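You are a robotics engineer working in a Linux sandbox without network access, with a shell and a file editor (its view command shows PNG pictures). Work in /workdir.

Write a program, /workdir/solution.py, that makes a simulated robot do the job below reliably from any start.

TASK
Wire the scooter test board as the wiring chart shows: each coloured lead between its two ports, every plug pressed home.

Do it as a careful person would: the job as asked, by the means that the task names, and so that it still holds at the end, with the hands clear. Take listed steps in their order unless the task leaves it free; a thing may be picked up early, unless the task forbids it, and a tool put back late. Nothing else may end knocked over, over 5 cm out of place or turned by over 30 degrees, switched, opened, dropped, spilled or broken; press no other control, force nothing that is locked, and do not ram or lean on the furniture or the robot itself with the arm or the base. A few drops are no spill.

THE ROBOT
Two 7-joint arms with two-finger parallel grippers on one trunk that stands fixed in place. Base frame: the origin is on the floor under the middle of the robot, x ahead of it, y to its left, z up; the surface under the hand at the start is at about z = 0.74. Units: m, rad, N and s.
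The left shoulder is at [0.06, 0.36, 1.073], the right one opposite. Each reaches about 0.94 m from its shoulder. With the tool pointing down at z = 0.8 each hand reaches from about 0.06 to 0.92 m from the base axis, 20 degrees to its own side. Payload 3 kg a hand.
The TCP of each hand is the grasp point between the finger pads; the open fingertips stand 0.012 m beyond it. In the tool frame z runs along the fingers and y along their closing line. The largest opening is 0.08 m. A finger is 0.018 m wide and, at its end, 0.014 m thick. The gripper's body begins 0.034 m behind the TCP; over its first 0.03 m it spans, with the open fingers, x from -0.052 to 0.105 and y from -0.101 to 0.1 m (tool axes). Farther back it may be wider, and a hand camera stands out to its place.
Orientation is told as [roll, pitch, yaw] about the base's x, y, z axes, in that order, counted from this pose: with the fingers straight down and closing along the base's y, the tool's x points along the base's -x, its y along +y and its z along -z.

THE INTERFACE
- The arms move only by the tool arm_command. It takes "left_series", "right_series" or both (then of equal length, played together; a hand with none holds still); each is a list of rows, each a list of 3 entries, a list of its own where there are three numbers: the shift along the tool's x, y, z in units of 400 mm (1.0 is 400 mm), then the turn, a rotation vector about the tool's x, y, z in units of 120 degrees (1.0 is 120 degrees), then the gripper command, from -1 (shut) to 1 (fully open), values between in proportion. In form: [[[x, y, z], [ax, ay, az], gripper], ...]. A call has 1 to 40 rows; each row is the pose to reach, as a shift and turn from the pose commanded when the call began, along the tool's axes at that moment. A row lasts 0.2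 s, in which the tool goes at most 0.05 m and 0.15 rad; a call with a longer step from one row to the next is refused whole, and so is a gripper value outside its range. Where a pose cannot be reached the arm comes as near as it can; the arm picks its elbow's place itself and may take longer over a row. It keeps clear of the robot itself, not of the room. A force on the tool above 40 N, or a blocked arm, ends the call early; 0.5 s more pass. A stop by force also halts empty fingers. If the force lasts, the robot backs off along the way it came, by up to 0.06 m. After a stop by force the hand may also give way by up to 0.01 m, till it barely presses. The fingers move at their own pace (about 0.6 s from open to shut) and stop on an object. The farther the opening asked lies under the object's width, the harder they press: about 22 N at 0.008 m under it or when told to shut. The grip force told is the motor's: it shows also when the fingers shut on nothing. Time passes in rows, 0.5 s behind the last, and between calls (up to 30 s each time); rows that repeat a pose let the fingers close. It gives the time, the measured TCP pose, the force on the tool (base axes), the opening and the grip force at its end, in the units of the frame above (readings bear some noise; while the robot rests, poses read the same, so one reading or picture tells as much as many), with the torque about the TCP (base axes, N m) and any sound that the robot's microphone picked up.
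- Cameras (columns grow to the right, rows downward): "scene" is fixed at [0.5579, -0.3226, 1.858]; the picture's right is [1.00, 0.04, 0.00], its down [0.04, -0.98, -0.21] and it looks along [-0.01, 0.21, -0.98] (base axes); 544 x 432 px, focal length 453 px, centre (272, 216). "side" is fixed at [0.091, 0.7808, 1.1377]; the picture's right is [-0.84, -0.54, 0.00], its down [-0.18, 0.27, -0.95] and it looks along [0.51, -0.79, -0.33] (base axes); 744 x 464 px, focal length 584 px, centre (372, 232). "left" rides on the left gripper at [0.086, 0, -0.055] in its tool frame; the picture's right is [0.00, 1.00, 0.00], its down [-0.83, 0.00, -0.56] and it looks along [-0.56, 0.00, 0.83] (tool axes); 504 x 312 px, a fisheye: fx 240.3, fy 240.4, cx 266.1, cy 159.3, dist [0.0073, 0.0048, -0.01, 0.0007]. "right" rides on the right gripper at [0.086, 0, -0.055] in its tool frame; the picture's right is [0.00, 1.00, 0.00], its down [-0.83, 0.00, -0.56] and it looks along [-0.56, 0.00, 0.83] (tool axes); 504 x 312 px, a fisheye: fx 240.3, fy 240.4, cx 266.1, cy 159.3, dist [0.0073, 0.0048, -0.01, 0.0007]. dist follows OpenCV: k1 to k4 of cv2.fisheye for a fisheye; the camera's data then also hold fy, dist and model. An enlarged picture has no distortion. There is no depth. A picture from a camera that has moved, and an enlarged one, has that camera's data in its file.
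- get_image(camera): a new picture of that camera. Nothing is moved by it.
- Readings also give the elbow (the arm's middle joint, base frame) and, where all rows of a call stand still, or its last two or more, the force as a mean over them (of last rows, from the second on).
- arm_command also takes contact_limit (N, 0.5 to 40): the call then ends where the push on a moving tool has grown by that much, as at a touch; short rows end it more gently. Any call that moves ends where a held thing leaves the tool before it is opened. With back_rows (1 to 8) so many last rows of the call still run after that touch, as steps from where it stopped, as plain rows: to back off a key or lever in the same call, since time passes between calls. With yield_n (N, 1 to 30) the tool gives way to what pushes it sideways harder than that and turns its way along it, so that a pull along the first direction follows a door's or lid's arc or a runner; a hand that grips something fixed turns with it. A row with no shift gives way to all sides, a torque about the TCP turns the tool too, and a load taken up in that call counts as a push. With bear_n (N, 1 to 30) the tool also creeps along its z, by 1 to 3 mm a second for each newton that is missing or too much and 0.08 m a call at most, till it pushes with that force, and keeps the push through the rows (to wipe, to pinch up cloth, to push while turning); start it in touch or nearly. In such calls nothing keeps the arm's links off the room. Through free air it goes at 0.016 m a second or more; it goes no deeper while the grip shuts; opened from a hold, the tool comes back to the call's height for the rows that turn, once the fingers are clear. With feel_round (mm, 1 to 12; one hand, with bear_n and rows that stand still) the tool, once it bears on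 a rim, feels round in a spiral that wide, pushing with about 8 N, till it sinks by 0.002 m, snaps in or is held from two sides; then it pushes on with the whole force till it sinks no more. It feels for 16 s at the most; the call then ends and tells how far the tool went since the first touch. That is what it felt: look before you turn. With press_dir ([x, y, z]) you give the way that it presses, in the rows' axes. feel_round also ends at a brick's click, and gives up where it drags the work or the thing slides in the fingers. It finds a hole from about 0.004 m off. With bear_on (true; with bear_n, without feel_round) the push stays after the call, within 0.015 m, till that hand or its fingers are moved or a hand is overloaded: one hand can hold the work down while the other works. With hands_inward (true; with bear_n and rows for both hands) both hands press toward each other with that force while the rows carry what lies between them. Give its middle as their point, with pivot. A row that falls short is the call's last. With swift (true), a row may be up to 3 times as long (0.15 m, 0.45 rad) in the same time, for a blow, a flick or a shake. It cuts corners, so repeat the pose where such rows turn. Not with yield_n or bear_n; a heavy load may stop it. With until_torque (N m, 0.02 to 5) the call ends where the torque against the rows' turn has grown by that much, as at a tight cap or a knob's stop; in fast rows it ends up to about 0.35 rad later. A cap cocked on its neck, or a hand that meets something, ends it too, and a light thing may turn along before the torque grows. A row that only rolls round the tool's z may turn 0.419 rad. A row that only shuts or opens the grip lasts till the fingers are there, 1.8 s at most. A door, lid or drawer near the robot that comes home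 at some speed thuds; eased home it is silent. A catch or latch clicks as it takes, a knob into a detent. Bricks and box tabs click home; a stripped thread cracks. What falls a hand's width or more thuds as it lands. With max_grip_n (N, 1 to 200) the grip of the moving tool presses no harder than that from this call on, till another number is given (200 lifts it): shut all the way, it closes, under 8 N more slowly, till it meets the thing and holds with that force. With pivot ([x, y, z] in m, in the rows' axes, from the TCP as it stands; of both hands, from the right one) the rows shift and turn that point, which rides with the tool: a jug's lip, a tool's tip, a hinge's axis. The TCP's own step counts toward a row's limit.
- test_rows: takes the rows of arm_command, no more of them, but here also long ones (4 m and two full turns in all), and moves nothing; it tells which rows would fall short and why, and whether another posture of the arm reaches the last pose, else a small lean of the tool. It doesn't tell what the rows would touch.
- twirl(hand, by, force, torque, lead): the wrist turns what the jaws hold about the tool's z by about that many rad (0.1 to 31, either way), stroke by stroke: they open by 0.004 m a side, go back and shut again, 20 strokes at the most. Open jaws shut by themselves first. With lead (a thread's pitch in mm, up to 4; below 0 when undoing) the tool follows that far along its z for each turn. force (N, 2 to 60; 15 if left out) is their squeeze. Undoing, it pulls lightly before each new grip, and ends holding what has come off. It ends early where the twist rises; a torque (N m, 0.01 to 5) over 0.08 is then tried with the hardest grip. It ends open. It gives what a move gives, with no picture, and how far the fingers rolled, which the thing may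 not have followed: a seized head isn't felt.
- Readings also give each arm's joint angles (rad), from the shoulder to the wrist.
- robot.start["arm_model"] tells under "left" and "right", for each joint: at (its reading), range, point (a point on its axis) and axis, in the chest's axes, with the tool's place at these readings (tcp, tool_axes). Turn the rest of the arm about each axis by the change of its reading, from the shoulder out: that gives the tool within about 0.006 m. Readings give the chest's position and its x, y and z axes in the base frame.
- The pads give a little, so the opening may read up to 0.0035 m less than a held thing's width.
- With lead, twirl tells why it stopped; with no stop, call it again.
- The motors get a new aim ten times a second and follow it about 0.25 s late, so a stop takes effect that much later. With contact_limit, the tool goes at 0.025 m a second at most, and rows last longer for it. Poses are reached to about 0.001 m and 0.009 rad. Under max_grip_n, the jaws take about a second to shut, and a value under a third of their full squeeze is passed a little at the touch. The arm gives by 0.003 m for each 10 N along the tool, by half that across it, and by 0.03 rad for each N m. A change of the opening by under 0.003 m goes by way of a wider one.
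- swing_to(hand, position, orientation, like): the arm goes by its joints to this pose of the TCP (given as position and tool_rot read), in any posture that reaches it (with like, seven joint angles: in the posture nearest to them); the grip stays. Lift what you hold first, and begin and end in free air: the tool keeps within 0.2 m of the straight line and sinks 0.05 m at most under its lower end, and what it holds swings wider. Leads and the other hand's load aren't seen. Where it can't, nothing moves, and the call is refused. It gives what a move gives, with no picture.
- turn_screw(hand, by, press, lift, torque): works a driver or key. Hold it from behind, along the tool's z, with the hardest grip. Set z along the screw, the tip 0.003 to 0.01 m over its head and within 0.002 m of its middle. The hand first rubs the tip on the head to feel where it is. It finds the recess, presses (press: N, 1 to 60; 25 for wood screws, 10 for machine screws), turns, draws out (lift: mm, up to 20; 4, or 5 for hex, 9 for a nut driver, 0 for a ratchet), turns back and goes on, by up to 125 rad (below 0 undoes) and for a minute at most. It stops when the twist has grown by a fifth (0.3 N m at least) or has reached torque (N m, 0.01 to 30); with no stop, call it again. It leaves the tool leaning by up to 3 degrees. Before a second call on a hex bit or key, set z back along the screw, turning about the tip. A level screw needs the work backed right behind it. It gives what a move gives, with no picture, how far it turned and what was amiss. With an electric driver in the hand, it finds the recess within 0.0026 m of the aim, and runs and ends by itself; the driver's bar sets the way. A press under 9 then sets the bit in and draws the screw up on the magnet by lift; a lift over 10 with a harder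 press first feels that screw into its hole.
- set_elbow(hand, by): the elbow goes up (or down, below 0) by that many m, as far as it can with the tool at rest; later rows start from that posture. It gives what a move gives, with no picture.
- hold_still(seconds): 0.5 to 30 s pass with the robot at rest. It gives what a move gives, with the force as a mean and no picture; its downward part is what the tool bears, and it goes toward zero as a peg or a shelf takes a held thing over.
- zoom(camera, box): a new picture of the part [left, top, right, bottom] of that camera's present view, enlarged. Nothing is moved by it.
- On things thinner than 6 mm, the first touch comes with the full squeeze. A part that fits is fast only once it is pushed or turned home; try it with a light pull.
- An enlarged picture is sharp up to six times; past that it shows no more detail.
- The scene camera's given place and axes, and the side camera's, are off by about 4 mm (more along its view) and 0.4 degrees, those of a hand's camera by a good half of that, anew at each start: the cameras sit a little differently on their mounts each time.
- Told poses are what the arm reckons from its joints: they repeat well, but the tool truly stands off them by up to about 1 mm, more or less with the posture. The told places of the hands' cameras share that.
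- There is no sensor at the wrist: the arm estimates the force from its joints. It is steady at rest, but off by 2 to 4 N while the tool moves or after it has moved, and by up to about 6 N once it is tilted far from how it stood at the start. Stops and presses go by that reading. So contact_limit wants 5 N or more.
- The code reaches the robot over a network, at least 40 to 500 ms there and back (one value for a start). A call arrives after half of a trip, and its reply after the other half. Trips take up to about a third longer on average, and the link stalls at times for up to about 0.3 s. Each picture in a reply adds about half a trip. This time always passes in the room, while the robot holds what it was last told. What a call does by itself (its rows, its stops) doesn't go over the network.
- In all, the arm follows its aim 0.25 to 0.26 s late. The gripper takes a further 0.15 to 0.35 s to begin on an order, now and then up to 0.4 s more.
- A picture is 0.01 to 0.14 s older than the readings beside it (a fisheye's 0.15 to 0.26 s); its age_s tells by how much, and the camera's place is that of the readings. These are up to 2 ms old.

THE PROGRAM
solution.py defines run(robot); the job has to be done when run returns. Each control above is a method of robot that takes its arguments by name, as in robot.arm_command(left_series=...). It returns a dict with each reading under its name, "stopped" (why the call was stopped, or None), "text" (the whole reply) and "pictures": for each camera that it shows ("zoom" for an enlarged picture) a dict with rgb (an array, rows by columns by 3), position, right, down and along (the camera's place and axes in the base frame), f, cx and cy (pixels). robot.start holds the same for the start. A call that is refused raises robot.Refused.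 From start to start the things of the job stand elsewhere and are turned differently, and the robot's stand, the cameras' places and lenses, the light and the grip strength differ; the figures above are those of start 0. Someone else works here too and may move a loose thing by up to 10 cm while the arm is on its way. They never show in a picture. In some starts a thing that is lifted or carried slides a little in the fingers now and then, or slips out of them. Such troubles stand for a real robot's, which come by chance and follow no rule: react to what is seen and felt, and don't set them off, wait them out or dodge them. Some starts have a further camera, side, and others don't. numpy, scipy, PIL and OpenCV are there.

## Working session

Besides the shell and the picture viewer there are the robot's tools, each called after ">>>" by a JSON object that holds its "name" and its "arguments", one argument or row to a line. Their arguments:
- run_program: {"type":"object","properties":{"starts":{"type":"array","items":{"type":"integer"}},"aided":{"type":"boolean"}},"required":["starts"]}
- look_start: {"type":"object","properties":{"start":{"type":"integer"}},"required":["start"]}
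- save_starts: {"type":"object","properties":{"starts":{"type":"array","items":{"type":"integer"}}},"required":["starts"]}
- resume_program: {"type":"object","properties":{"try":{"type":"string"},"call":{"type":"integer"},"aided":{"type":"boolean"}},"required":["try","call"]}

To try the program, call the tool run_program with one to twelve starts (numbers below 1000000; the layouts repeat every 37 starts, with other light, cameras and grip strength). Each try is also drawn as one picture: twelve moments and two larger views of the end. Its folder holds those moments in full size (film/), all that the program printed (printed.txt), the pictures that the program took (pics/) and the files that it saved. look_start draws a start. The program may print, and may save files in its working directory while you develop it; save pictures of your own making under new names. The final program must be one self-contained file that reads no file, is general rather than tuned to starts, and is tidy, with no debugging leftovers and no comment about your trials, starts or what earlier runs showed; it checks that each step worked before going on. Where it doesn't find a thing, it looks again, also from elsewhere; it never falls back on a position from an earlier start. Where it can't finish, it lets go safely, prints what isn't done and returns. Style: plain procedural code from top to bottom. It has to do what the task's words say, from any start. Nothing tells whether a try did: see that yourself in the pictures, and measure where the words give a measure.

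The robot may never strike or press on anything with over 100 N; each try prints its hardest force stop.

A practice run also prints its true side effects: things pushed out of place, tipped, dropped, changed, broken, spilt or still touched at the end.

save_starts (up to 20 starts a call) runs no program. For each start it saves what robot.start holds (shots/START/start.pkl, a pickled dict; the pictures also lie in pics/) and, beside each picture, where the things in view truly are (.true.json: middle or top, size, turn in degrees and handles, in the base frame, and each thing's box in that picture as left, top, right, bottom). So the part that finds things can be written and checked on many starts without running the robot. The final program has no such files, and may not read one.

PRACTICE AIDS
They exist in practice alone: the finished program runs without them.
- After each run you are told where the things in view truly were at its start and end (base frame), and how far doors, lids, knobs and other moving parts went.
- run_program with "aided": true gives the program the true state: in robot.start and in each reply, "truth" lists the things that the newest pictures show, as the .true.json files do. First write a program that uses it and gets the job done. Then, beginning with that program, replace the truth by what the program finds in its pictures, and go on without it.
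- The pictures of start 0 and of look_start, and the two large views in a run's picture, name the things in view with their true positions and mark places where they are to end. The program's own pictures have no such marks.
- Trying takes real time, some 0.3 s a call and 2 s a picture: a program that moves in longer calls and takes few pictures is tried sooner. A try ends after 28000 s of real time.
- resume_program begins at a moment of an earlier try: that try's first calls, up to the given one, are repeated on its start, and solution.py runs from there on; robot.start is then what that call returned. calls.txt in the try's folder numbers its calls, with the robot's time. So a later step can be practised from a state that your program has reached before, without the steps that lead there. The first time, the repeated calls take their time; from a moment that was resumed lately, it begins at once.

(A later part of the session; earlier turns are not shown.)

View /workdir/v/a.png

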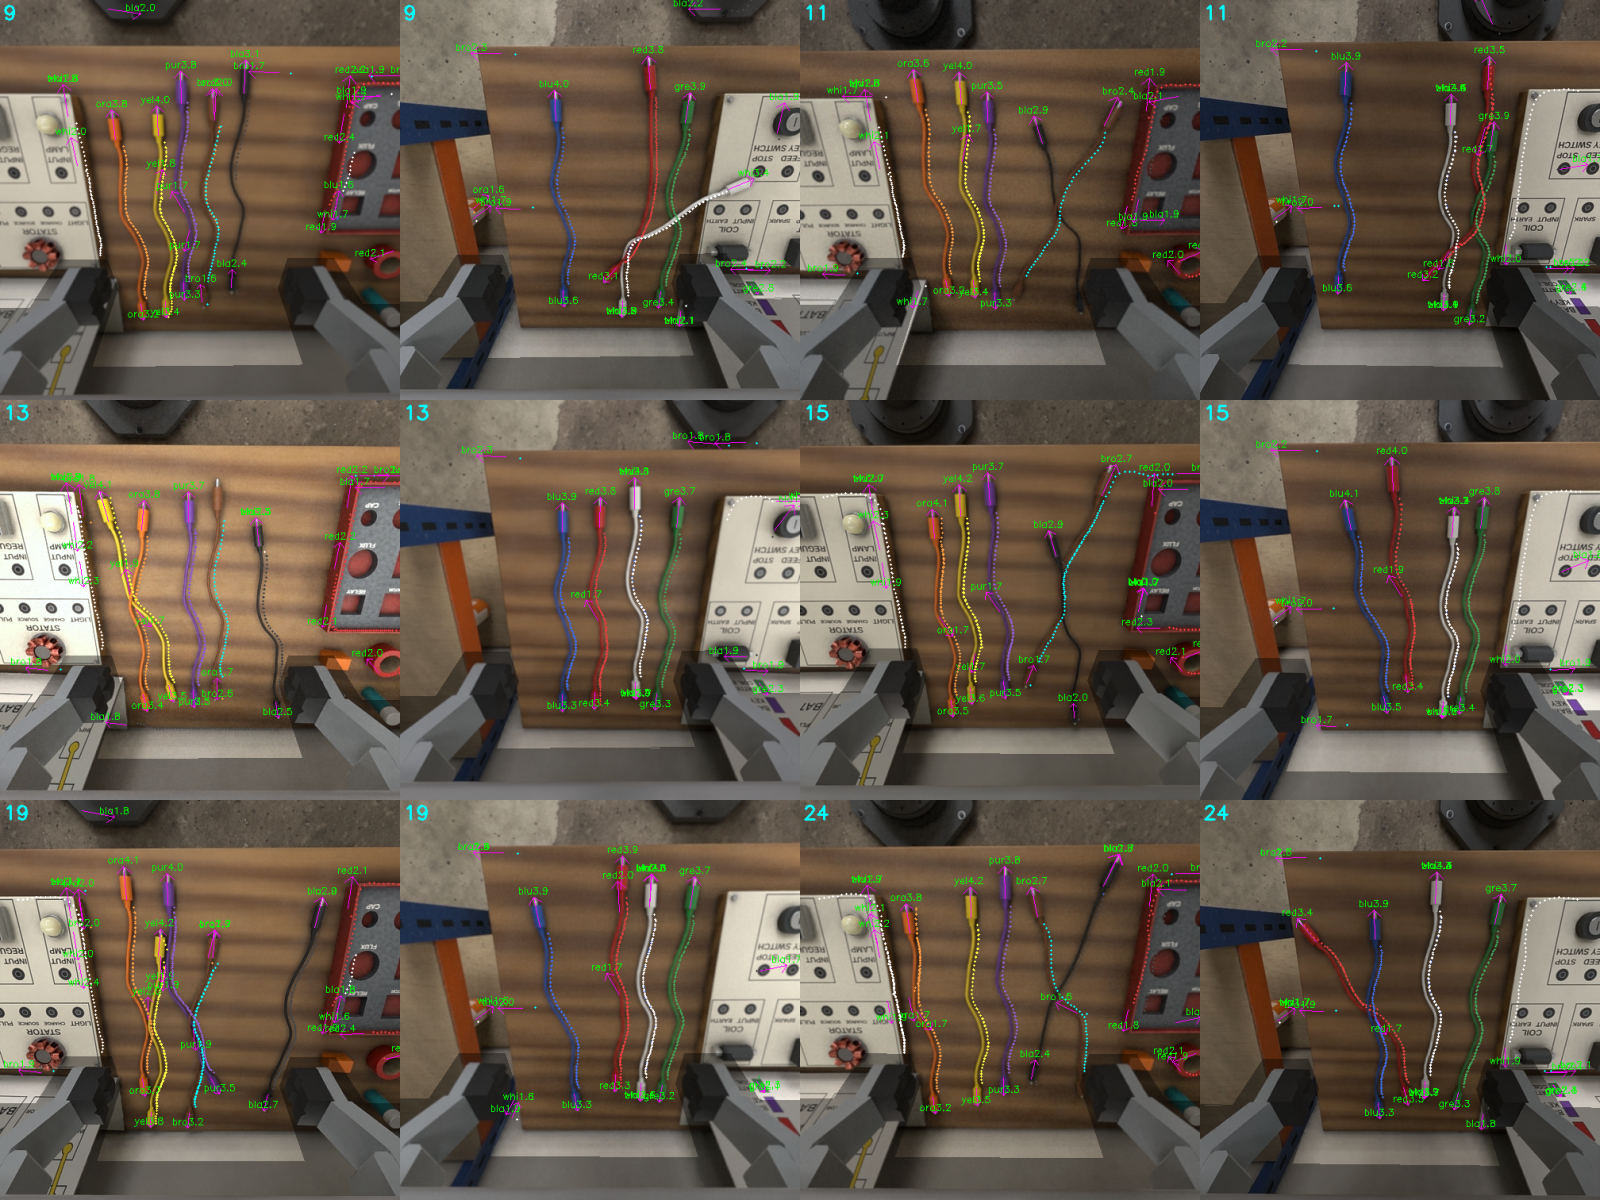

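```bash
cd /workdir; ls; ls src runs | head -80; wc -l src/*; cat build.sh
```

```text
ba.py
ba0.pkl
boards.pkl
build.sh
dd.py
dev
gb.py
k2.py
kin.py
last.sh
mont.py
o1.py
pics
pm.py
runs
shots
solution.py
src
start0
t_a.py
t_avg.py
t_c.py
t_col.py
t_fit.py
t_h.py
t_h2.py
t_p.py
t_s.py
t_t.py
t_w.py
util.py
v
runs:
003_start0
004_start0
005_start0
006_start0
007_start0
008_start0
009_start0
010_start0
010_start1
010_start2
011_start0
011_start1
011_start10
011_start2
011_start21
011_start27
011_start29
011_start3
011_start30
011_start33
011_start5
011_start6
012_start11
012_start13
012_start14
012_start15
012_start17
012_start19
012_start20
012_start21
012_start23
012_start24
012_start7
012_start9

src:
a_base.py
b_board.py
c_plug.py
c_truth.py
d_flow.py
d_pick.py
e_flow.py
x_survey.py
z_debug.py
  300 src/a_base.py
  141 src/b_board.py
  208 src/c_plug.py
   34 src/c_truth.py
  239 src/d_flow.py
  172 src/d_pick.py
  316 src/e_flow.py
   21 src/x_survey.py
   38 src/z_debug.py
 1469 total
#!/bin/bash
# build.sh 'ONLY=...;SNAP=1' parts...
cd /workdir; o="$1"; shift
(for p in "$@"; do cat src/$p.py; done; cat src/z_debug.py; echo "ONLY=None;SNAP=0;$o") > solution.py; python3 -c "import solution"
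```

```bash
cd /workdir; cat src/a_base.py
```

```text
"""Wire the scooter test board as its chart shows.

A plug lies flat and has to go in upright, so each one passes from hand to hand: one hand holds it
across its fingers, the other takes it along its fingers and presses it home. The second plug of a
lead is caught while it hangs from the first. Lengths are in m and angles in degrees.
"""
import itertools

import cv2
import numpy as np
from scipy.optimize import least_squares, linear_sum_assignment
from scipy.spatial.transform import Rotation

HANDS = ('left', 'right')
OTHER = {'left': 'right', 'right': 'left'}
SIDE = {'left': 1, 'right': -1}
X, Y, Z = np.eye(3)
TOOL_DOWN = np.diag([-1.0, 1.0, -1.0])
CAMERA_AT = np.array([0.086, 0.0, -0.055])
FINGERTIP = 0.012
SHOULDER = {hand: np.array([0.06, SIDE[hand] * 0.36, 1.073]) for hand in HANDS}
EASY_POSTURE = [0, -0.4, 0, 2.4, 0, 1.1, 0]

# The board's ports from its middle, x away from the robot: the back row, then the front row.
PORTS = np.array([(27, y, 0) for y in (180.5, 143.5, 106.5, 69.5, 18.5, -18.5, -55.5, -92.5, -143.5, -180.5)]
                 + [(-27, y, 0) for y in (172.5, 111.5, 74.5, 25.5, -11.5, -48.5, -100.5, -137.5)]) / 1000
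BOARD_HEIGHT = 0.024
BOARD_TINT = np.array([1.04, 1.0, 0.91])

# A plug's pose is its shoulder (where the pin leaves the body) and the way that the pin points.
PIN, PIN_RADIUS, BODY, BODY_RADIUS = 0.009, 0.0024, 0.026, 0.0065
# Stretches of its outline, on the pin, the body and the sleeve: place from the shoulder, radius, length.
PROFILE = np.array([(t, 2.4, 3.5) for t in (5.3, 1.8)] + [(-t, 6.5, 3.25) for t in np.arange(1.6, 26, 3.25)]
                   + [(-28.5, 4.0, 4.5), (-33, 3.3, 4.5)]) / 1000
COLOURS = {'yellow': (190, 170, 45), 'orange': (200, 105, 45), 'red': (150, 42, 42), 'brown': (100, 68, 48),
           'green': (42, 110, 58), 'blue': (42, 72, 155), 'purple': (95, 62, 135), 'black': (46, 46, 46),
           'white': (200, 200, 195)}
# Spots where a plug has its colour, and spots beside it where it has not: place, offset to the side, weight.
COLOUR_SPOTS = np.array([(t / 1000, side * offset / 1000, weight) for side in (1, -1) for t, offset, weight in (
    (-2, 4.5, 0.1), (-10, 4.5, 0.1), (-17, 4.5, 0.1), (-24, 4.5, 0.1), (-31, 1.5, 0.1),
    (5, 1, -0.07), (-3, 8.5, -0.05), (-13, 8.5, -0.05), (-23, 8.5, -0.05), (-32, 6.5, -0.05))])
CABLE, CABLE_STEP = 0.255, 0.006
HOLD_WIDTHS = {'along': (0.01, 0.0145), 'cross': (0.01, 0.0145), 'cable': (0.0012, 0.0055)}

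# What stands about the board, in its frame: x from and to, y from and to, and top.
OBSTACLES = [(-0.122, 0.122, -0.202, 0.202, 0),         # the board
             (-0.108, -0.072, 0.158, 0.19, 0.021),      # its lamp
             (-0.12, -0.068, -0.06, 0.123, 0.022),      # regulator and battery
             (-0.112, -0.068, -0.142, -0.098, 0.02),    # key switch
             (0.068, 0.122, -0.2, 0.16, 0.03),          # stator, CDI unit and coil
             (0.13, 1, -0.235, 0.21, 0.06), (0.155, 1, -0.235, 0.21, 0.3),      # the chart
             (0.265, 1, -1, 1, 1),                                              # the wall
             (-0.11, -0.03, -1, -0.5, 1), (-1, 1, -1, -0.53, 1),                # the rack
             (-0.16, 0.07, 0.525, 1, 0.012), (0.07, 1, 0.515, 1, 0.04)]         # trays and tools
# Points on a hand and its wrist, in the tool frame.
HAND_POINTS = np.array([(x, y, -0.034) for x in (-0.021, 0.021) for y in np.linspace(-0.1, 0.1, 15)]
                       + [(x, y, -0.055) for x in (-0.032, 0.032) for y in np.linspace(-0.1, 0.1, 9)]
                       + [(x, y, z) for x, z in ((-0.052, -0.043), (0.091, -0.047), (0.105, -0.067)) for y in (-0.025, 0, 0.025)]
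                       + [(0.06 * np.cos(a), 0.06 * np.sin(a), -0.11) for a in np.arange(8) * np.pi / 4])
LYING_SCORE, HANGING_SCORE, HELD_SCORE = 0.85, 0.55, 0.5
EDGE_FLOOR, COLOUR_WEIGHT, SMOOTH_WEIGHT, PRIOR = 0.12, 0.4, 0.5, 0.03

state = {}


# ---------------------------------------------------------------- geometry

def unit(v):
    return v / np.linalg.norm(v, axis=-1, keepdims=True)


def turn(axis, degrees):
    return Rotation.from_rotvec(np.radians(degrees) * np.asarray(axis)).as_matrix()


def frame(z, x):
    """Axes with the given z, and their x as near as may be to the given one."""
    z = unit(z)
    x = unit(x - z * (x @ z))
    return np.column_stack([x, np.cross(z, x), z])


def tool(hand, lean=0, twist=0):
    """Fingers leaning toward the other hand; twist 90 has the camera above them, -90 below."""
    return turn(X, -SIDE[hand] * lean) @ turn(Z, SIDE[hand] * twist) @ TOOL_DOWN


def on_board(point):
    """From the board's frame to the base frame."""
    return state['board'] + np.asarray(point) @ state['board_axes'].T


def from_board(point):
    return (np.asarray(point) - state['board']) @ state['board_axes']


def ground(points):
    """The height of whatever stands under the points."""
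    x, y, _ = np.moveaxis(from_board(points), -1, 0)
    plugs = [(px - 0.011, px + 0.011, py - 0.011, py + 0.011, 0.04) for px, py, _ in PORTS[list(state['seated'])]]
    tops = [np.where((x0 < x) & (x < x1) & (y0 < y) & (y < y1), top, -BOARD_HEIGHT) for x0, x1, y0, y1, top in OBSTACLES + plugs]
    return state['board'][2] + np.max(tops, 0)


# ---------------------------------------------------------------- motion

def pose(hand):
    reply = state['reply']
    return (np.array(reply[hand + '_position']),
            Rotation.from_euler('xyz', reply[hand + '_tool_rot']).as_matrix() @ TOOL_DOWN)


def width(hand):
    return state['reply'][hand + '_width']


def to_numbers(hand, position, axes):
    """A pose as position, lean and twist, with the twist inside the wrist's range."""
    lean = np.cross(-Z, axes[:, 2])
    lean *= np.arctan2(np.linalg.norm(lean), -axes[2, 2]) / (np.linalg.norm(lean) + 1e-12)
    twist = Rotation.from_matrix(Rotation.from_rotvec(-lean).as_matrix() @ axes @ TOOL_DOWN).as_rotvec()[2]
    if twist * SIDE[hand] > np.radians(140):
        twist -= 2 * np.pi * SIDE[hand]
    return np.r_[position, lean[:2], twist]


def to_poses(numbers):
    zero = np.zeros(len(numbers))
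    lean = Rotation.from_rotvec(np.c_[numbers[:, 3:5], zero])
    return numbers[:, :3], lean * Rotation.from_rotvec(np.c_[zero, zero, numbers[:, 5]]) * Rotation.from_matrix(TOOL_DOWN)


def rows_for(hand, positions, rotations):
    position, axes = pose(hand)
    shifts = (positions - position) @ axes / 0.4
    turns = (Rotation.from_matrix(axes.T) * rotations).as_rotvec() / np.radians(120)
    grip = float(np.clip(state['opening'][hand] / 0.04 - 1, -1, 1))
    return [[s.tolist(), t.tolist(), grip] for s, t in zip(shifts, turns)]


def plan(ways, pace):
    """Poses, a row apart and easing in and out, along each hand's list of waypoints."""
    knots = {h: np.array([to_numbers(h, *p) for p in [pose(h)] + way]) for h, way in ways.items()}

    def sample(hand, share):
        at = np.linspace(0, 1, len(knots[hand]))
        return to_poses(np.column_stack([np.interp(share, at, column) for column in knots[hand].T]))

    share = np.linspace(0, 1, 121)
    steps = np.full(120, 1e-6)
    for hand in ways:
        positions, rotations = sample(hand, share)
        steps = np.maximum(steps, np.linalg.norm(np.diff(positions, axis=0), axis=1) / 0.045)
        steps = np.maximum(steps, (rotations[:-1].inv() * rotations[1:]).magnitude() / 0.135)
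    length = np.r_[0, np.cumsum(steps)] / pace
    count = int(np.ceil(length[-1] + 1.5)) if length[-1] > 0.3 else 1
    speed = np.minimum(1, np.minimum(np.arange(count) + 1, count - np.arange(count)) / 2.5)
    share = np.interp(np.cumsum(speed) / speed.sum() * length[-1], length, share)
    return {hand: sample(hand, share) for hand in ways}


def command(**arguments):
    reply = state['reply'] = state['robot'].arm_command(**arguments)
    log_call(arguments, reply)  #D
    if 'pop' in str(reply.get('heard')):
        state['popped'] = True
    return reply


def move(ways, pace=1.0, **options):
    """Take the hands through their waypoints together. Raises RuntimeError if they are stopped."""
    path = plan(ways, pace)
    count = len(next(iter(path.values()))[0])
    for first in range(0, count, 40):
        part = slice(first, first + 40)
        reply = command(**{h + '_series': rows_for(h, p[part], r[part]) for h, (p, r) in path.items()}, **options)
        if reply['stopped']:
            raise RuntimeError('a move was stopped: ' + str(reply['stopped']))
        for hand, kind in state['hold'].items():
            if kind and width(hand) < HOLD_WIDTHS[kind][0]:
                raise RuntimeError(f'the {hand} hand has lost its hold')


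def go(hand, position, axes=None, pace=1.0, **options):
    move({hand: [(position, pose(hand)[1] if axes is None else axes)]}, pace, **options)


def go_exactly(hand, position, axes, pace=1.0):
    """Go there, and take out what is left of the error."""
    for _ in range(3):
        go(hand, position, axes, pace)
        now, now_axes = pose(hand)
        if np.linalg.norm(now - position) < 0.0008 and np.abs(now_axes - axes).max() < 0.015:
            return
    if np.linalg.norm(now - position) > 0.003:
        raise RuntimeError(f'the {hand} hand does not reach its aim')


def push(hand, position, force, speed):
    """Go straight toward the position until the hand meets that force."""
    start, axes = pose(hand)
    count = min(int(np.linalg.norm(position - start) / (0.2 * speed)) + 1, 39)
    rows = rows_for(hand, np.linspace(start, position, count + 1)[1:], Rotation.from_matrix([axes] * count))
    return command(**{hand + '_series': rows + rows[-1:]}, contact_limit=force)


def rest_pose(hand):
    return on_board([-0.14, SIDE[hand] * 0.33, 0.32]), TOOL_DOWN


def rest(*hands):
    """Take empty hands out of the way, and bring an elbow that has wandered back up."""
    move({hand: [rest_pose(hand)] for hand in hands})
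    for hand in hands:
        if max(abs(state['reply'][hand + '_joint angles'][joint]) for joint in (2, 4)) > 0.25:
            try:
                state['reply'] = state['robot'].swing_to(hand=hand, position=rest_pose(hand)[0].tolist(),
                                                         orientation=[0, 0, 0], like=EASY_POSTURE)
                log_call({hand + '_series': 0}, state['reply'])  #D
            except state['robot'].Refused as error:  #D
                log('swing refused', error)  #D
            except state['robot'].Refused:
                pass


def set_fingers(hand, opening):
    state['opening'][hand] = opening
    row = [[0, 0, 0], [0, 0, 0], float(np.clip(opening / 0.04 - 1, -1, 1))]
    command(**{hand + '_series': [row, row]})


# ---------------------------------------------------------------- cameras

def project(picture, points):
    d = (np.asarray(points) - picture['position']) @ picture['axes']
    x, y, z = d[..., 0], d[..., 1], d[..., 2]
    if picture.get('model') == 'fisheye':
        radius = np.hypot(x, y) + 1e-12
        angle = np.arctan2(radius, z)
        scale = angle * np.polyval(np.r_[picture['dist'][::-1], 1], angle ** 2) / radius
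    else:
        scale = 1 / np.maximum(z, 1e-3)
    return np.stack([picture['cx'] + picture['f'] * x * scale, picture['cy'] + picture['f'] * y * scale], -1)


def sight(picture, pixels):
    """The directions in which the pixels of an enlarged picture look."""
    flat = (np.asarray(pixels, float) - [picture['cx'], picture['cy']]) / picture['f']
    return unit(np.concatenate([flat, np.ones_like(flat[..., :1])], -1) @ picture['axes'].T)


def on_level(picture, pixels, height):
    rays = sight(picture, pixels)
    return picture['position'] + rays * (height - picture['position'][2]) / rays[..., 2:]


def remount(picture, error):
    """The picture with its camera shifted, turned and scaled by the seven numbers of its mounting error."""
    axes = np.column_stack([picture['right'], picture['down'], picture['along']])
    return dict(picture, position=picture['position'] + axes @ error[:3], f=picture['f'] * (1 + error[6]),
                axes=axes @ Rotation.from_rotvec(error[3:6]).as_matrix())


def sample_at(image, pixels):
    pixels = pixels.astype(np.float32)
    return cv2.remap(image, pixels[..., 0], pixels[..., 1], cv2.INTER_LINEAR, borderMode=cv2.BORDER_REPLICATE)


def grid(corner, along_rows, along_columns, rows, columns):
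    return corner + np.arange(rows)[:, None, None] * along_rows + np.arange(columns)[None, :, None] * along_columns


def enlarge(hand, box):
    reply = state['robot'].zoom(camera=hand, box=[int(v) for v in box])
    picture = dict(remount(reply['pictures']['zoom'], state['mount'][hand]), hand=hand)
    picture['rgb'] = np.clip(picture['rgb'] * state['balance'][hand], 0, 255).astype(np.uint8)
    log_picture(picture, reply)  #D
    return picture


def look_at(hand, point, size):
    """An enlarged picture from the hand's camera, about `size` wide at the point."""
    lens = state['lens'][hand]
    position, axes = pose(hand)
    camera = dict(lens, position=position + axes @ CAMERA_AT, axes=axes @ lens['axes'])
    height, breadth = lens['rgb'].shape[:2]
    half = np.clip(size / 2 * lens['f'] / np.linalg.norm(point - camera['position']), 36, height / 2 - 1)
    column, row = np.clip(project(camera, point), half, [breadth - half, height - half])
    return enlarge(hand, [column - half, row - half, column + half, row + half])


def shrunk(picture, scale):
    return dict(picture, rgb=cv2.resize(picture['rgb'], None, fx=scale, fy=scale, interpolation=cv2.INTER_AREA),
                **{key: picture[key] * scale for key in ('f', 'cx', 'cy')})


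def viewpoint(hand, point, axes, distance):
    """The pose with these axes from which the hand's camera has the point in its middle."""
    return point - axes @ (state['lens'][hand]['axes'][:, 2] * distance + CAMERA_AT), axes
```

```bash
cd /workdir; cat src/b_board.py
```

```text
# ---------------------------------------------------------------- the board and its chart

def search_board(picture):
    """Match the pattern of dark sockets in a picture: score (1 at best), middle and yaw."""
    step, corner = 0.002, np.array([0.3, -0.5, 0.74 + BOARD_HEIGHT])
    view = sample_at(picture['rgb'], project(picture, grid(corner, X * step, Y * step, 300, 500)))
    grey = cv2.GaussianBlur(np.log(view.mean(2, dtype=np.float32) + 8), (0, 0), 1.5)
    ring = [np.roll(grey, (round(6.5 * np.sin(a)), round(6.5 * np.cos(a))), (0, 1)) for a in np.arange(8) * np.pi / 4]
    dark = np.clip(2 * (np.min(ring, 0) - grey), 0, 1)
    best = (0, corner, 0)
    for yaw in np.arange(-20, 20, 0.5):
        offsets = np.round(PORTS @ turn(Z, yaw).T / step).astype(int)
        score = sum(np.roll(dark, (-x, -y), (0, 1)) for x, y, _ in offsets) / len(PORTS)
        if score.max() > best[0]:
            row, column = np.unravel_index(score.argmax(), score.shape)
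            best = (score.max(), corner + step * np.array([row, column, 0]), yaw)
    return best


def find_board():
    pictures = [remount(p, np.zeros(7)) for p in state['robot'].start['pictures'].values()]
    for hand, y in (('left', 0.1), ('right', -0.1), ('left', 0.3), ('right', -0.3), (None, 0)):
        score, middle, yaw = max((search_board(p) for p in pictures), key=lambda found: found[0])
        if score > 0.7:
            state['board'], state['board_axes'] = middle, turn(Z, yaw)
            return
        if hand:
            move({h: [(np.array([0.4, y if h == hand else SIDE[h] * 0.33, 1.1]), TOOL_DOWN)] for h in HANDS})
            pictures = [remount(state['robot'].get_image(camera=hand)['pictures'][hand], np.zeros(7))]
    raise RuntimeError('the board is not to be seen')


def find_sockets(picture):
    """Pixels of the middles of the empty sockets in a picture, by port."""
    step, found = 0.0004, {}
    corner = on_board([-0.06, -0.21, 0])
    along, across = state['board_axes'].T[:2] * step
    grey = sample_at(picture['rgb'], project(picture, grid(corner, along, across, 300, 1050))).mean(2, dtype=np.float32)
    dark = grey < 0.62 * cv2.morphologyEx(grey, cv2.MORPH_CLOSE, np.ones((61, 61)))
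    for outline in cv2.findContours(dark.astype(np.uint8), cv2.RETR_LIST, cv2.CHAIN_APPROX_NONE)[0]:
        if len(outline) < 60:
            continue
        (column, row), (a, b), _ = cv2.fitEllipse(outline)
        if not 0.013 < a * step <= b * step < 0.019 or len(outline) > 3.1 * b:
            continue
        middle = corner + row * along + column * across
        misses = np.linalg.norm(on_board(PORTS) - middle, axis=1)
        if abs(cv2.contourArea(outline) / (np.pi * a * b / 4) - 1) < 0.03 and misses.min() < 0.016:
            found[int(misses.argmin())] = project(picture, middle)
    return found


def feel_board(hand):
    """The board's height, by a touch of the shut fingers between the rows of ports."""
    spot = on_board([0, SIDE[hand] * 0.05, FINGERTIP])
    state['opening'][hand] = 0.004
    go(hand, spot + Z * 0.012, TOOL_DOWN, 0.7)
    reply = push(hand, spot - Z * 0.012, 6, 0.006)
    if not reply['stopped']:
        raise RuntimeError('the board is not felt where it was seen')
    height = pose(hand)[0][2] - FINGERTIP
    log('felt', hand, height, reply[hand + '_force'])  #D
    go(hand, spot + Z * 0.06)
    state['opening'][hand] = 0.08
    return height


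def calibrate():
    """Fit the board's pose and the mounting of both hand cameras to views of the sockets."""
    views, heights = [], []
    rest(*HANDS)
    for hand in HANDS:
        for twist, pitch, distance, y in ((0, 22, 0.28, 0.03), (-70, 5, 0.24, 0.03), (0, 5, 0.16, 0.08),
                                          (65, 17, 0.24, 0.03), (0, 0, 0.125, 0.02)):
            aim = on_board([0, SIDE[hand] * y, 0])
            go(hand, *viewpoint(hand, aim, tool(hand, 0, twist) @ turn(Y, pitch), distance))
            picture = look_at(hand, aim, 1.25 * distance)
            if not views:
                score, middle, yaw = search_board(picture)
                if score > 0.7:
                    state['board'], state['board_axes'] = middle, turn(Z, yaw)
            views.append((picture, find_sockets(picture)))
        bare = sample_at(picture['rgb'], project(picture, on_board(grid(np.array([-0.01, -0.05, 0]), X / 500, Y / 500, 10, 50))))
        gains = BOARD_TINT / np.median(bare, (0, 1))
        state['balance'][hand] = gains / gains[1]
        heights.append(feel_board(hand))
        rest(hand)
    if any(sum(len(found) >= 4 for p, found in views if p['hand'] == hand) < 3 for hand in HANDS):
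        raise RuntimeError('too few sockets are to be seen')

    def misfit(v):
        ports = v[:3] + PORTS @ turn(Z, v[3]).T
        parts = [v[4:] / np.tile([0.003] * 3 + [0.005] * 3 + [0.004], 2), (v[2] - np.array(heights)) / 0.00005]
        for picture, found in views:
            if found:
                camera = remount(picture, v[4 + 7 * HANDS.index(picture['hand']):])
                parts.append((on_level(camera, list(found.values()), v[2]) - ports[list(found)])[:, :2].ravel() / 0.0004)
        return np.concatenate(parts)

    DATA['cal'] = ([(p['index'], f) for p, f in views], heights)  #D
    yaw = np.degrees(Rotation.from_matrix(state['board_axes']).as_rotvec()[2])
    fit = least_squares(misfit, np.r_[state['board'], yaw, np.zeros(14)], x_scale='jac', loss='soft_l1', f_scale=2).x
    state['board'], state['board_axes'] = fit[:3], turn(Z, fit[3])
    state['mount'] = {'left': fit[4:11], 'right': fit[11:]}
    log('calibrated', fit[:4], fit[4:11], fit[11:], [len(f) for _, f in views], np.abs(misfit(fit)[16:]).mean() * 0.4)  #D



def chart_colours(picture):
    """The colours of the dots on the chart, which are laid out like the ports, and how well that pattern fits."""
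    step, slope = 0.001, state['board_axes'] @ unit(np.array([0.084, 0, 0.295]))
    corner = on_board([0.138, 0.26, -BOARD_HEIGHT]) + slope * 0.24
    view = sample_at(picture['rgb'], project(picture, grid(corner, -slope * step, -state['board_axes'][:, 1] * step, 210, 440)))
    view = view.astype(np.float32) / cv2.medianBlur(cv2.dilate(view, np.ones((9, 9))), 51).clip(1)
    ink = np.minimum(cv2.distanceTransform((view.min(2) < 0.6).astype(np.uint8), cv2.DIST_L2, 5), 6) / 6
    best = (0, None)
    for scale, angle in itertools.product(np.arange(0.9, 1.11, 0.015), np.arange(-3, 3.1, 0.75)):
        dots = np.round((PORTS * [-0.93, -0.74, 0] * scale / step) @ turn(Z, angle).T)[:, :2].astype(int)
        dots -= dots.min(0)
        rows, columns = ink.shape - dots.max(0)
        score = sum(ink[r:r + rows, c:c + columns] for r, c in dots) / len(dots)
        if score.max() > best[0]:
            best = (score.max(), dots + np.unravel_index(score.argmax(), score.shape))
    return cv2.blur(view, (5, 5))[tuple(best[1].T)] * 200, best[0]


def read_chart():
    """The two ports of each colour."""
    names = np.repeat(list(COLOURS), 2)
    for hand, x, y in (('right', 0.03, 0), ('left', 0.02, 0.03), ('right', 0, -0.03), ('left', -0.02, 0.05)):
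        go(hand, on_board([x, y, 0.235]), state['board_axes'] @ turn(Y, -31) @ TOOL_DOWN)
        state['tag'] = 'chart'  #D
        dots, score = chart_colours(look_at(hand, on_board([0.18, 0.03, 0.1]), 0.45))
        rest(hand)
        misfit = np.column_stack([unlikeness(dots, name) for name in names])
        ports, picks = linear_sum_assignment(misfit)
        log('chart', score, misfit[ports, picks].max(), (names[misfit.argmin(1)] == names[picks]).sum())  #D
        if score > 0.6 and (names[misfit.argmin(1)] == names[picks]).sum() >= len(PORTS) - 2:
            return {colour: ports[names[picks] == colour].tolist() for colour in COLOURS}
    raise RuntimeError('the chart cannot be read')
```

```bash
cd /workdir; cat src/c_plug.py
```

```text
# ---------------------------------------------------------------- seeing a plug

def tint(rgb):
    """Red over green, green over blue and brightness, as logarithms."""
    logs = np.log(np.asarray(rgb, np.float32) + 4)
    return np.stack([logs[..., 0] - logs[..., 1], logs[..., 1] - logs[..., 2], logs.max(-1)], -1)


def unlikeness(rgb, colour):
    """How far colours are from a lead's, allowing for its sheen and for the exposure; under 1 is alike."""
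    seen, own = tint(rgb), tint(COLOURS[colour])
    strength = np.linalg.norm(own[:2]) + 1e-3
    share = np.clip(seen[..., :2] @ own[:2] / strength ** 2, 0.6, 1.25)
    hue = np.linalg.norm(seen[..., :2] - share[..., None] * own[:2], axis=-1) / (0.07 + 0.12 * strength)
    return np.hypot(hue, (seen[..., 2] - own[2]) / 0.6)


def edges_of(rgb, sigma):
    """The blurred picture, and per pixel three numbers for how strong its edges are in each direction."""
    image = cv2.GaussianBlur(np.sqrt(rgb.astype(np.float32)), (0, 0), sigma)
    across, down = (cv2.Sobel(image, -1, *order, scale=sigma / 8) for order in ((1, 0), (0, 1)))
    edges = np.dstack([cv2.transform(a * b, np.ones((1, 3))) for a, b in ((across, across), (across, down), (down, down))])
    return image ** 2, edges / (cv2.blur(edges[..., 0] + edges[..., 2], (int(7 * sigma) | 1,) * 2)[..., None] + EDGE_FLOOR ** 2)


def likeness(rgb, colour):
    return np.exp(-0.5 * unlikeness(rgb, colour) ** 2).astype(np.float32)


def without_fingers(picture, hand):
    """The picture with the part blanked that the hand's fingers and palm cover."""
    position, axes = pose(hand)
    inner = width(hand) / 2 - 0.001
    clear = np.ones(picture['rgb'].shape[:2], np.float32)
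    for sides, end in (((inner, inner + 0.02), 0.0135), ((-inner, -inner - 0.02), 0.0135), ((inner, 0.1), -0.008),
                       ((-inner, -0.1), -0.008), ((-0.1, 0.1), -0.026)):
        corners = np.array(list(itertools.product((-0.0105, 0.0105), sides, (-0.05, end))))
        cv2.fillConvexPoly(clear, cv2.convexHull(project(picture, position + corners @ axes.T).astype(np.int32)), 0)
    return dict(picture, weight=clear)


def evidence(picture, colour, point, blur):
    sigma = max(1.0, blur * picture['f'] / np.linalg.norm(point - picture['position']))
    image, edges = edges_of(picture['rgb'], sigma)
    return (np.dstack([edges, likeness(image, colour)]) * np.atleast_3d(picture.get('weight', 1))).astype(np.float32)


def match(picture, maps, shoulders, directions):
    """How well a plug in each of these poses agrees with the picture."""
    s = ((shoulders - picture['position']) @ picture['axes']).astype(np.float32)[:, None]
    d = (directions @ picture['axes']).astype(np.float32)[:, None]
    ahead = -(s * d).sum(-1, keepdims=True)
    far = np.linalg.norm(s + ahead * d, axis=-1, keepdims=True) + 1e-6
    toward = -(s + ahead * d) / far
    aside = np.cross(d, toward)

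    def column(values):
        return np.asarray(values, np.float32).reshape(1, -1, 1)

    def unhidden(t, radius):
        beyond = np.maximum(t, -BODY - t)
        behind = np.where(t > 0, -ahead, ahead + BODY)
        return (beyond <= 0) | (behind < 0) | (beyond * far > (beyond + behind) * np.sqrt(BODY_RADIUS ** 2 - radius ** 2 + 1e-9))

    def read(points):
        pixels = points[..., :2] / np.maximum(points[..., 2:], 0.01) * picture['f'] + [picture['cx'], picture['cy']]
        pixels = pixels.astype(np.float32)
        return cv2.remap(maps, pixels, None, cv2.INTER_LINEAR)

    t, radius, length = (column(np.repeat(c, 2)) for c in PROFILE.T)
    sign = column([1, -1] * len(PROFILE))
    cosine = np.minimum(radius / far, 1)
    parts = [(s + t * d + radius * (cosine * toward + sign * np.sqrt(1 - cosine ** 2) * aside),
              d * length * unhidden(t, radius))]
    angle = column(np.arange(14) * np.pi / 7)
    spoke = np.cos(angle) * toward + np.sin(angle) * aside
    step = np.cross(d, spoke) * (BODY_RADIUS * np.pi / 7)
    facing = np.cos(angle) * far > BODY_RADIUS
    parts.append((s + BODY_RADIUS * spoke, step * (facing | (ahead > 0))))
    parts.append((s - BODY * d + (BODY_RADIUS - 0.0003) * spoke, step * (facing | (ahead < -BODY))))
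    angle = column([-0.9, 0, 0.9])
    onward = unit(np.cross(s, aside))
    onward *= np.sign((onward * d).sum(-1, keepdims=True))
    parts.append((s + (PIN - PIN_RADIUS) * d + PIN_RADIUS * (np.cos(angle) * onward + np.sin(angle) * aside),
                  (np.cos(angle) * aside - np.sin(angle) * onward) * 0.003 * unhidden(np.float32(PIN), 0)))

    def crossing(points, steps):
        """The strength of the edges that run along and across the steps, and the steps' length in the picture."""
        u, v = np.moveaxis(steps[..., :2] - points[..., :2] / points[..., 2:] * steps[..., 2:], -1, 0)
        xx, xy, yy, _ = np.moveaxis(read(points), -1, 0)
        return (np.sqrt(np.maximum(v * v * xx - 2 * u * v * xy + u * u * yy, 0)).sum(1),
                np.sqrt(np.maximum(u * u * xx + 2 * u * v * xy + v * v * yy, 0)).sum(1), np.hypot(u, v).sum(1) + 1e-9)

    along, across, length = crossing(*(np.concatenate(p, 1) for p in zip(*parts)))
    angle = column([-0.6, 0, 0.6] * 7)
    skin = s + column(np.repeat(np.linspace(-0.003, -0.022, 7), 3)) * d + BODY_RADIUS * (np.cos(angle) * toward + np.sin(angle) * aside)
    _, blemish, skin_length = crossing(skin, np.broadcast_to(d, skin.shape))
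    t, offset, weight = (column(c) for c in COLOUR_SPOTS.T)
    tinted = (read(s + t * d + offset * aside)[..., 3:] * weight).sum((1, 2))
    return (along - 0.6 * across) / length - SMOOTH_WEIGHT * blemish / skin_length + COLOUR_WEIGHT * tinted


def fit_plug(colour, pictures, guess, aside, shifts, turns, depth=0.0):
    """The pose near the guess that agrees best with the pictures, and its score.

    The guess may be off by the shifts (along the plug, aside and across), by the turns (toward aside
    and across) and by the depth (along the first picture's line of sight).
    """
    shoulder, direction = guess
    middle = shoulder - direction * BODY / 2
    ways = np.vstack([frame(direction, aside).T[[2, 0, 1]], unit(middle - pictures[0]['position'])])
    spread = np.r_[shifts, depth + 1e-6, np.radians(turns)]
    random = np.random.default_rng(0)

    def poses(errors):
        directions = unit(direction + errors[:, 4:] @ ways[1:3])
        return middle + errors[:, :4] @ ways + directions * BODY / 2, directions

    def scatter(*shape):
        return random.normal(size=shape + (6,)) * random.uniform(0.2, 1.4, shape + (1,))

    errors = scatter(6000, 1) * spread
    for blur, keep, count in ((0.0009, 50, 60), (0.0006, 20, 80), (0.0004, 8, 120), (0.0003, 3, 200), (0.00025, 1, 200)):
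        maps = [evidence(p, colour, middle, blur) for p in pictures]
        for _ in range(2):
            flat = errors.reshape(-1, 6)
            scores = np.mean([match(p, m, *poses(flat)) for p, m in zip(pictures, maps)], 0)
            scores -= PRIOR * np.log1p(((2 * flat / spread) ** 2).sum(1))
            leaders = scores.reshape(errors.shape[:2]).argmax(1) + np.arange(len(errors)) * errors.shape[1]
            leaders = leaders[np.argsort(-scores[leaders])[:keep]]
            jumps = scatter(len(leaders), count) * np.minimum(spread, np.array([1.5, 1.5, 1.5, 3, 90, 90]) * blur)
            jumps[:, 0] = 0
            errors = flat[leaders, None] + jumps
    shoulders, directions = poses(flat[leaders])
    log_fit(colour, pictures, guess, (aside, shifts, turns, depth), (shoulders[0], directions[0]), scores[leaders[0]], maps)  #D
    return (shoulders[0], directions[0]), scores[leaders[0]]


def has_colour(picture, colour, middle):
    """Whether a plug's body about this middle has that colour rather than another lead's."""
    patch = grid(middle - (picture['axes'][:, 0] + picture['axes'][:, 1]) * 0.004, *picture['axes'].T[:2] * 0.001, 9, 9)
    rgb = np.median(sample_at(picture['rgb'], project(picture, patch)), (0, 1))
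    return unlikeness(rgb, colour) < min(3, min(unlikeness(rgb, name) for name in COLOURS) + 0.5)


def standing_out(picture, colour):
    """Per pixel, how it departs from its surroundings toward the colour: how clearly, how truly and how fully."""
    image = cv2.GaussianBlur(picture['rgb'].astype(np.float32), (0, 0), 0.9)
    around = tint(cv2.medianBlur(picture['rgb'], 61))
    seen, wanted = ((tint(c) - around) / [0.025, 0.05, 0.2] for c in (image, COLOURS[colour]))
    size = np.linalg.norm(wanted, axis=2) + 0.5
    share = (seen * wanted).sum(2) / size ** 2
    miss = np.linalg.norm(seen - share.clip(0, 1.3)[..., None] * wanted, axis=2) / (1.5 + 0.2 * size * share.clip(0, 1))
    truly = np.exp(-0.5 * miss ** 2) * picture.get('weight', 1)
    return np.dstack([share * size / np.maximum(2.5, 0.17 * size), truly, truly * (share / 0.8).clip(0, 1)]).astype(np.float32)


def spot_plugs(picture, colour, coloured, middle, axes, size, angles):
    """Shapes of a plug's body in a plane, helped by a map of the colour: score, middle and axis, the best first."""
    step, count, found = BODY / 24, int(size / BODY * 24), []
    layers = np.dstack([picture['rgb'], coloured]).astype(np.float32)
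    for angle in angles:
        along, across = (axes @ turn(Z, angle)).T[:2] * step
        points = grid(middle - (along + across) * count / 2, along, across, count, count)
        view = cv2.remap(layers, project(picture, points).astype(np.float32), None, cv2.INTER_LINEAR)
        edges = np.sqrt(edges_of(view[..., :3], 1.1)[1].clip(0))
        side = cv2.blur(edges[..., 0] - 0.6 * edges[..., 2], (1, 23))
        end = cv2.blur(edges[..., 2] - 0.6 * edges[..., 0], (11, 1))
        body, strip = cv2.blur(view[..., 3], (11, 23)), cv2.blur(view[..., 3], (3, 23))
        score = np.minimum(np.roll(side, 6, 1), np.roll(side, -6, 1)) + 0.25 * (np.roll(end, 12, 0) + np.roll(end, -12, 0))
        score += body - 0.25 * (np.roll(strip, 10, 1) + np.roll(strip, -10, 1) + np.roll(body, 25, 0) + np.roll(body, -25, 0))
        score -= 0.5 * cv2.blur(edges[..., 2], (7, 17))
        peaks = (score > 0.4) & (body > 0.15) & (score == cv2.dilate(score, np.ones((15, 15))))
        found += [(value, point, along / step) for value, point in zip(score[peaks], points[peaks])]
    found = sorted(found, key=lambda spot: -spot[0])[:100]
    return [a for i, a in enumerate(found)
            if all(np.linalg.norm(a[1] - b[1]) > 0.015 for b in found[:i]) and has_colour(picture, colour, a[1])]


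def cable_score(picture, standing, points, headings):
    """How much the picture looks like a cable lying at the points with these headings, from 0 to 1."""
    aside = np.stack([-np.sin(headings), np.cos(headings), 0 * headings], -1)[:, None]
    seen = sample_at(standing, project(picture, points[:, None] + aside * np.array([-0.0045, -0.0008, 0.0008, 0.0045])[:, None]))
    core = seen[:, 1:3].mean(1)
    return np.clip(core[:, 0] - seen[:, ::3, 0].max(1).clip(0), 0, 1) * core[:, 1]


def trace_cable(picture, standing, plug):
    """Points, a short step apart, of the cable that leaves this plug, as far as it can be followed."""
    turns = np.radians(np.arange(-24, 25, 6))
    paths = (plug[0] - plug[1] * (BODY + 0.009) - Z * 0.004)[None, None]
    headings, totals, best = np.arctan2(-plug[1][1:2], -plug[1][:1]), np.zeros(1), (0, paths[0])
    for _ in range(int(CABLE / CABLE_STEP)):
        headings = (headings[:, None] + turns).ravel()
        paths = np.repeat(paths, len(turns), 0)
        steps = CABLE_STEP * np.c_[np.cos(headings), np.sin(headings), 0 * headings]
        gains = sum(cable_score(picture, standing, paths[:, -1] + steps * share, headings) for share in (0.5, 1)) / 2
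        totals = (totals[:, None] - 1.5 * turns ** 2).ravel() + gains - 0.25
        paths = np.concatenate([paths, (paths[:, -1] + steps)[:, None]], 1)
        order = np.argsort(-totals)
        cells = np.round(np.c_[paths[order, -1, :2] / 0.0007, headings[order] / 0.1])
        order = order[np.sort(np.unique(cells, axis=0, return_index=True)[1])[:250]]
        paths, headings, totals = paths[order], headings[order], totals[order]
        if totals[0] > best[0]:
            best = (totals[0], paths[0])
    return best[1], best[0]
```

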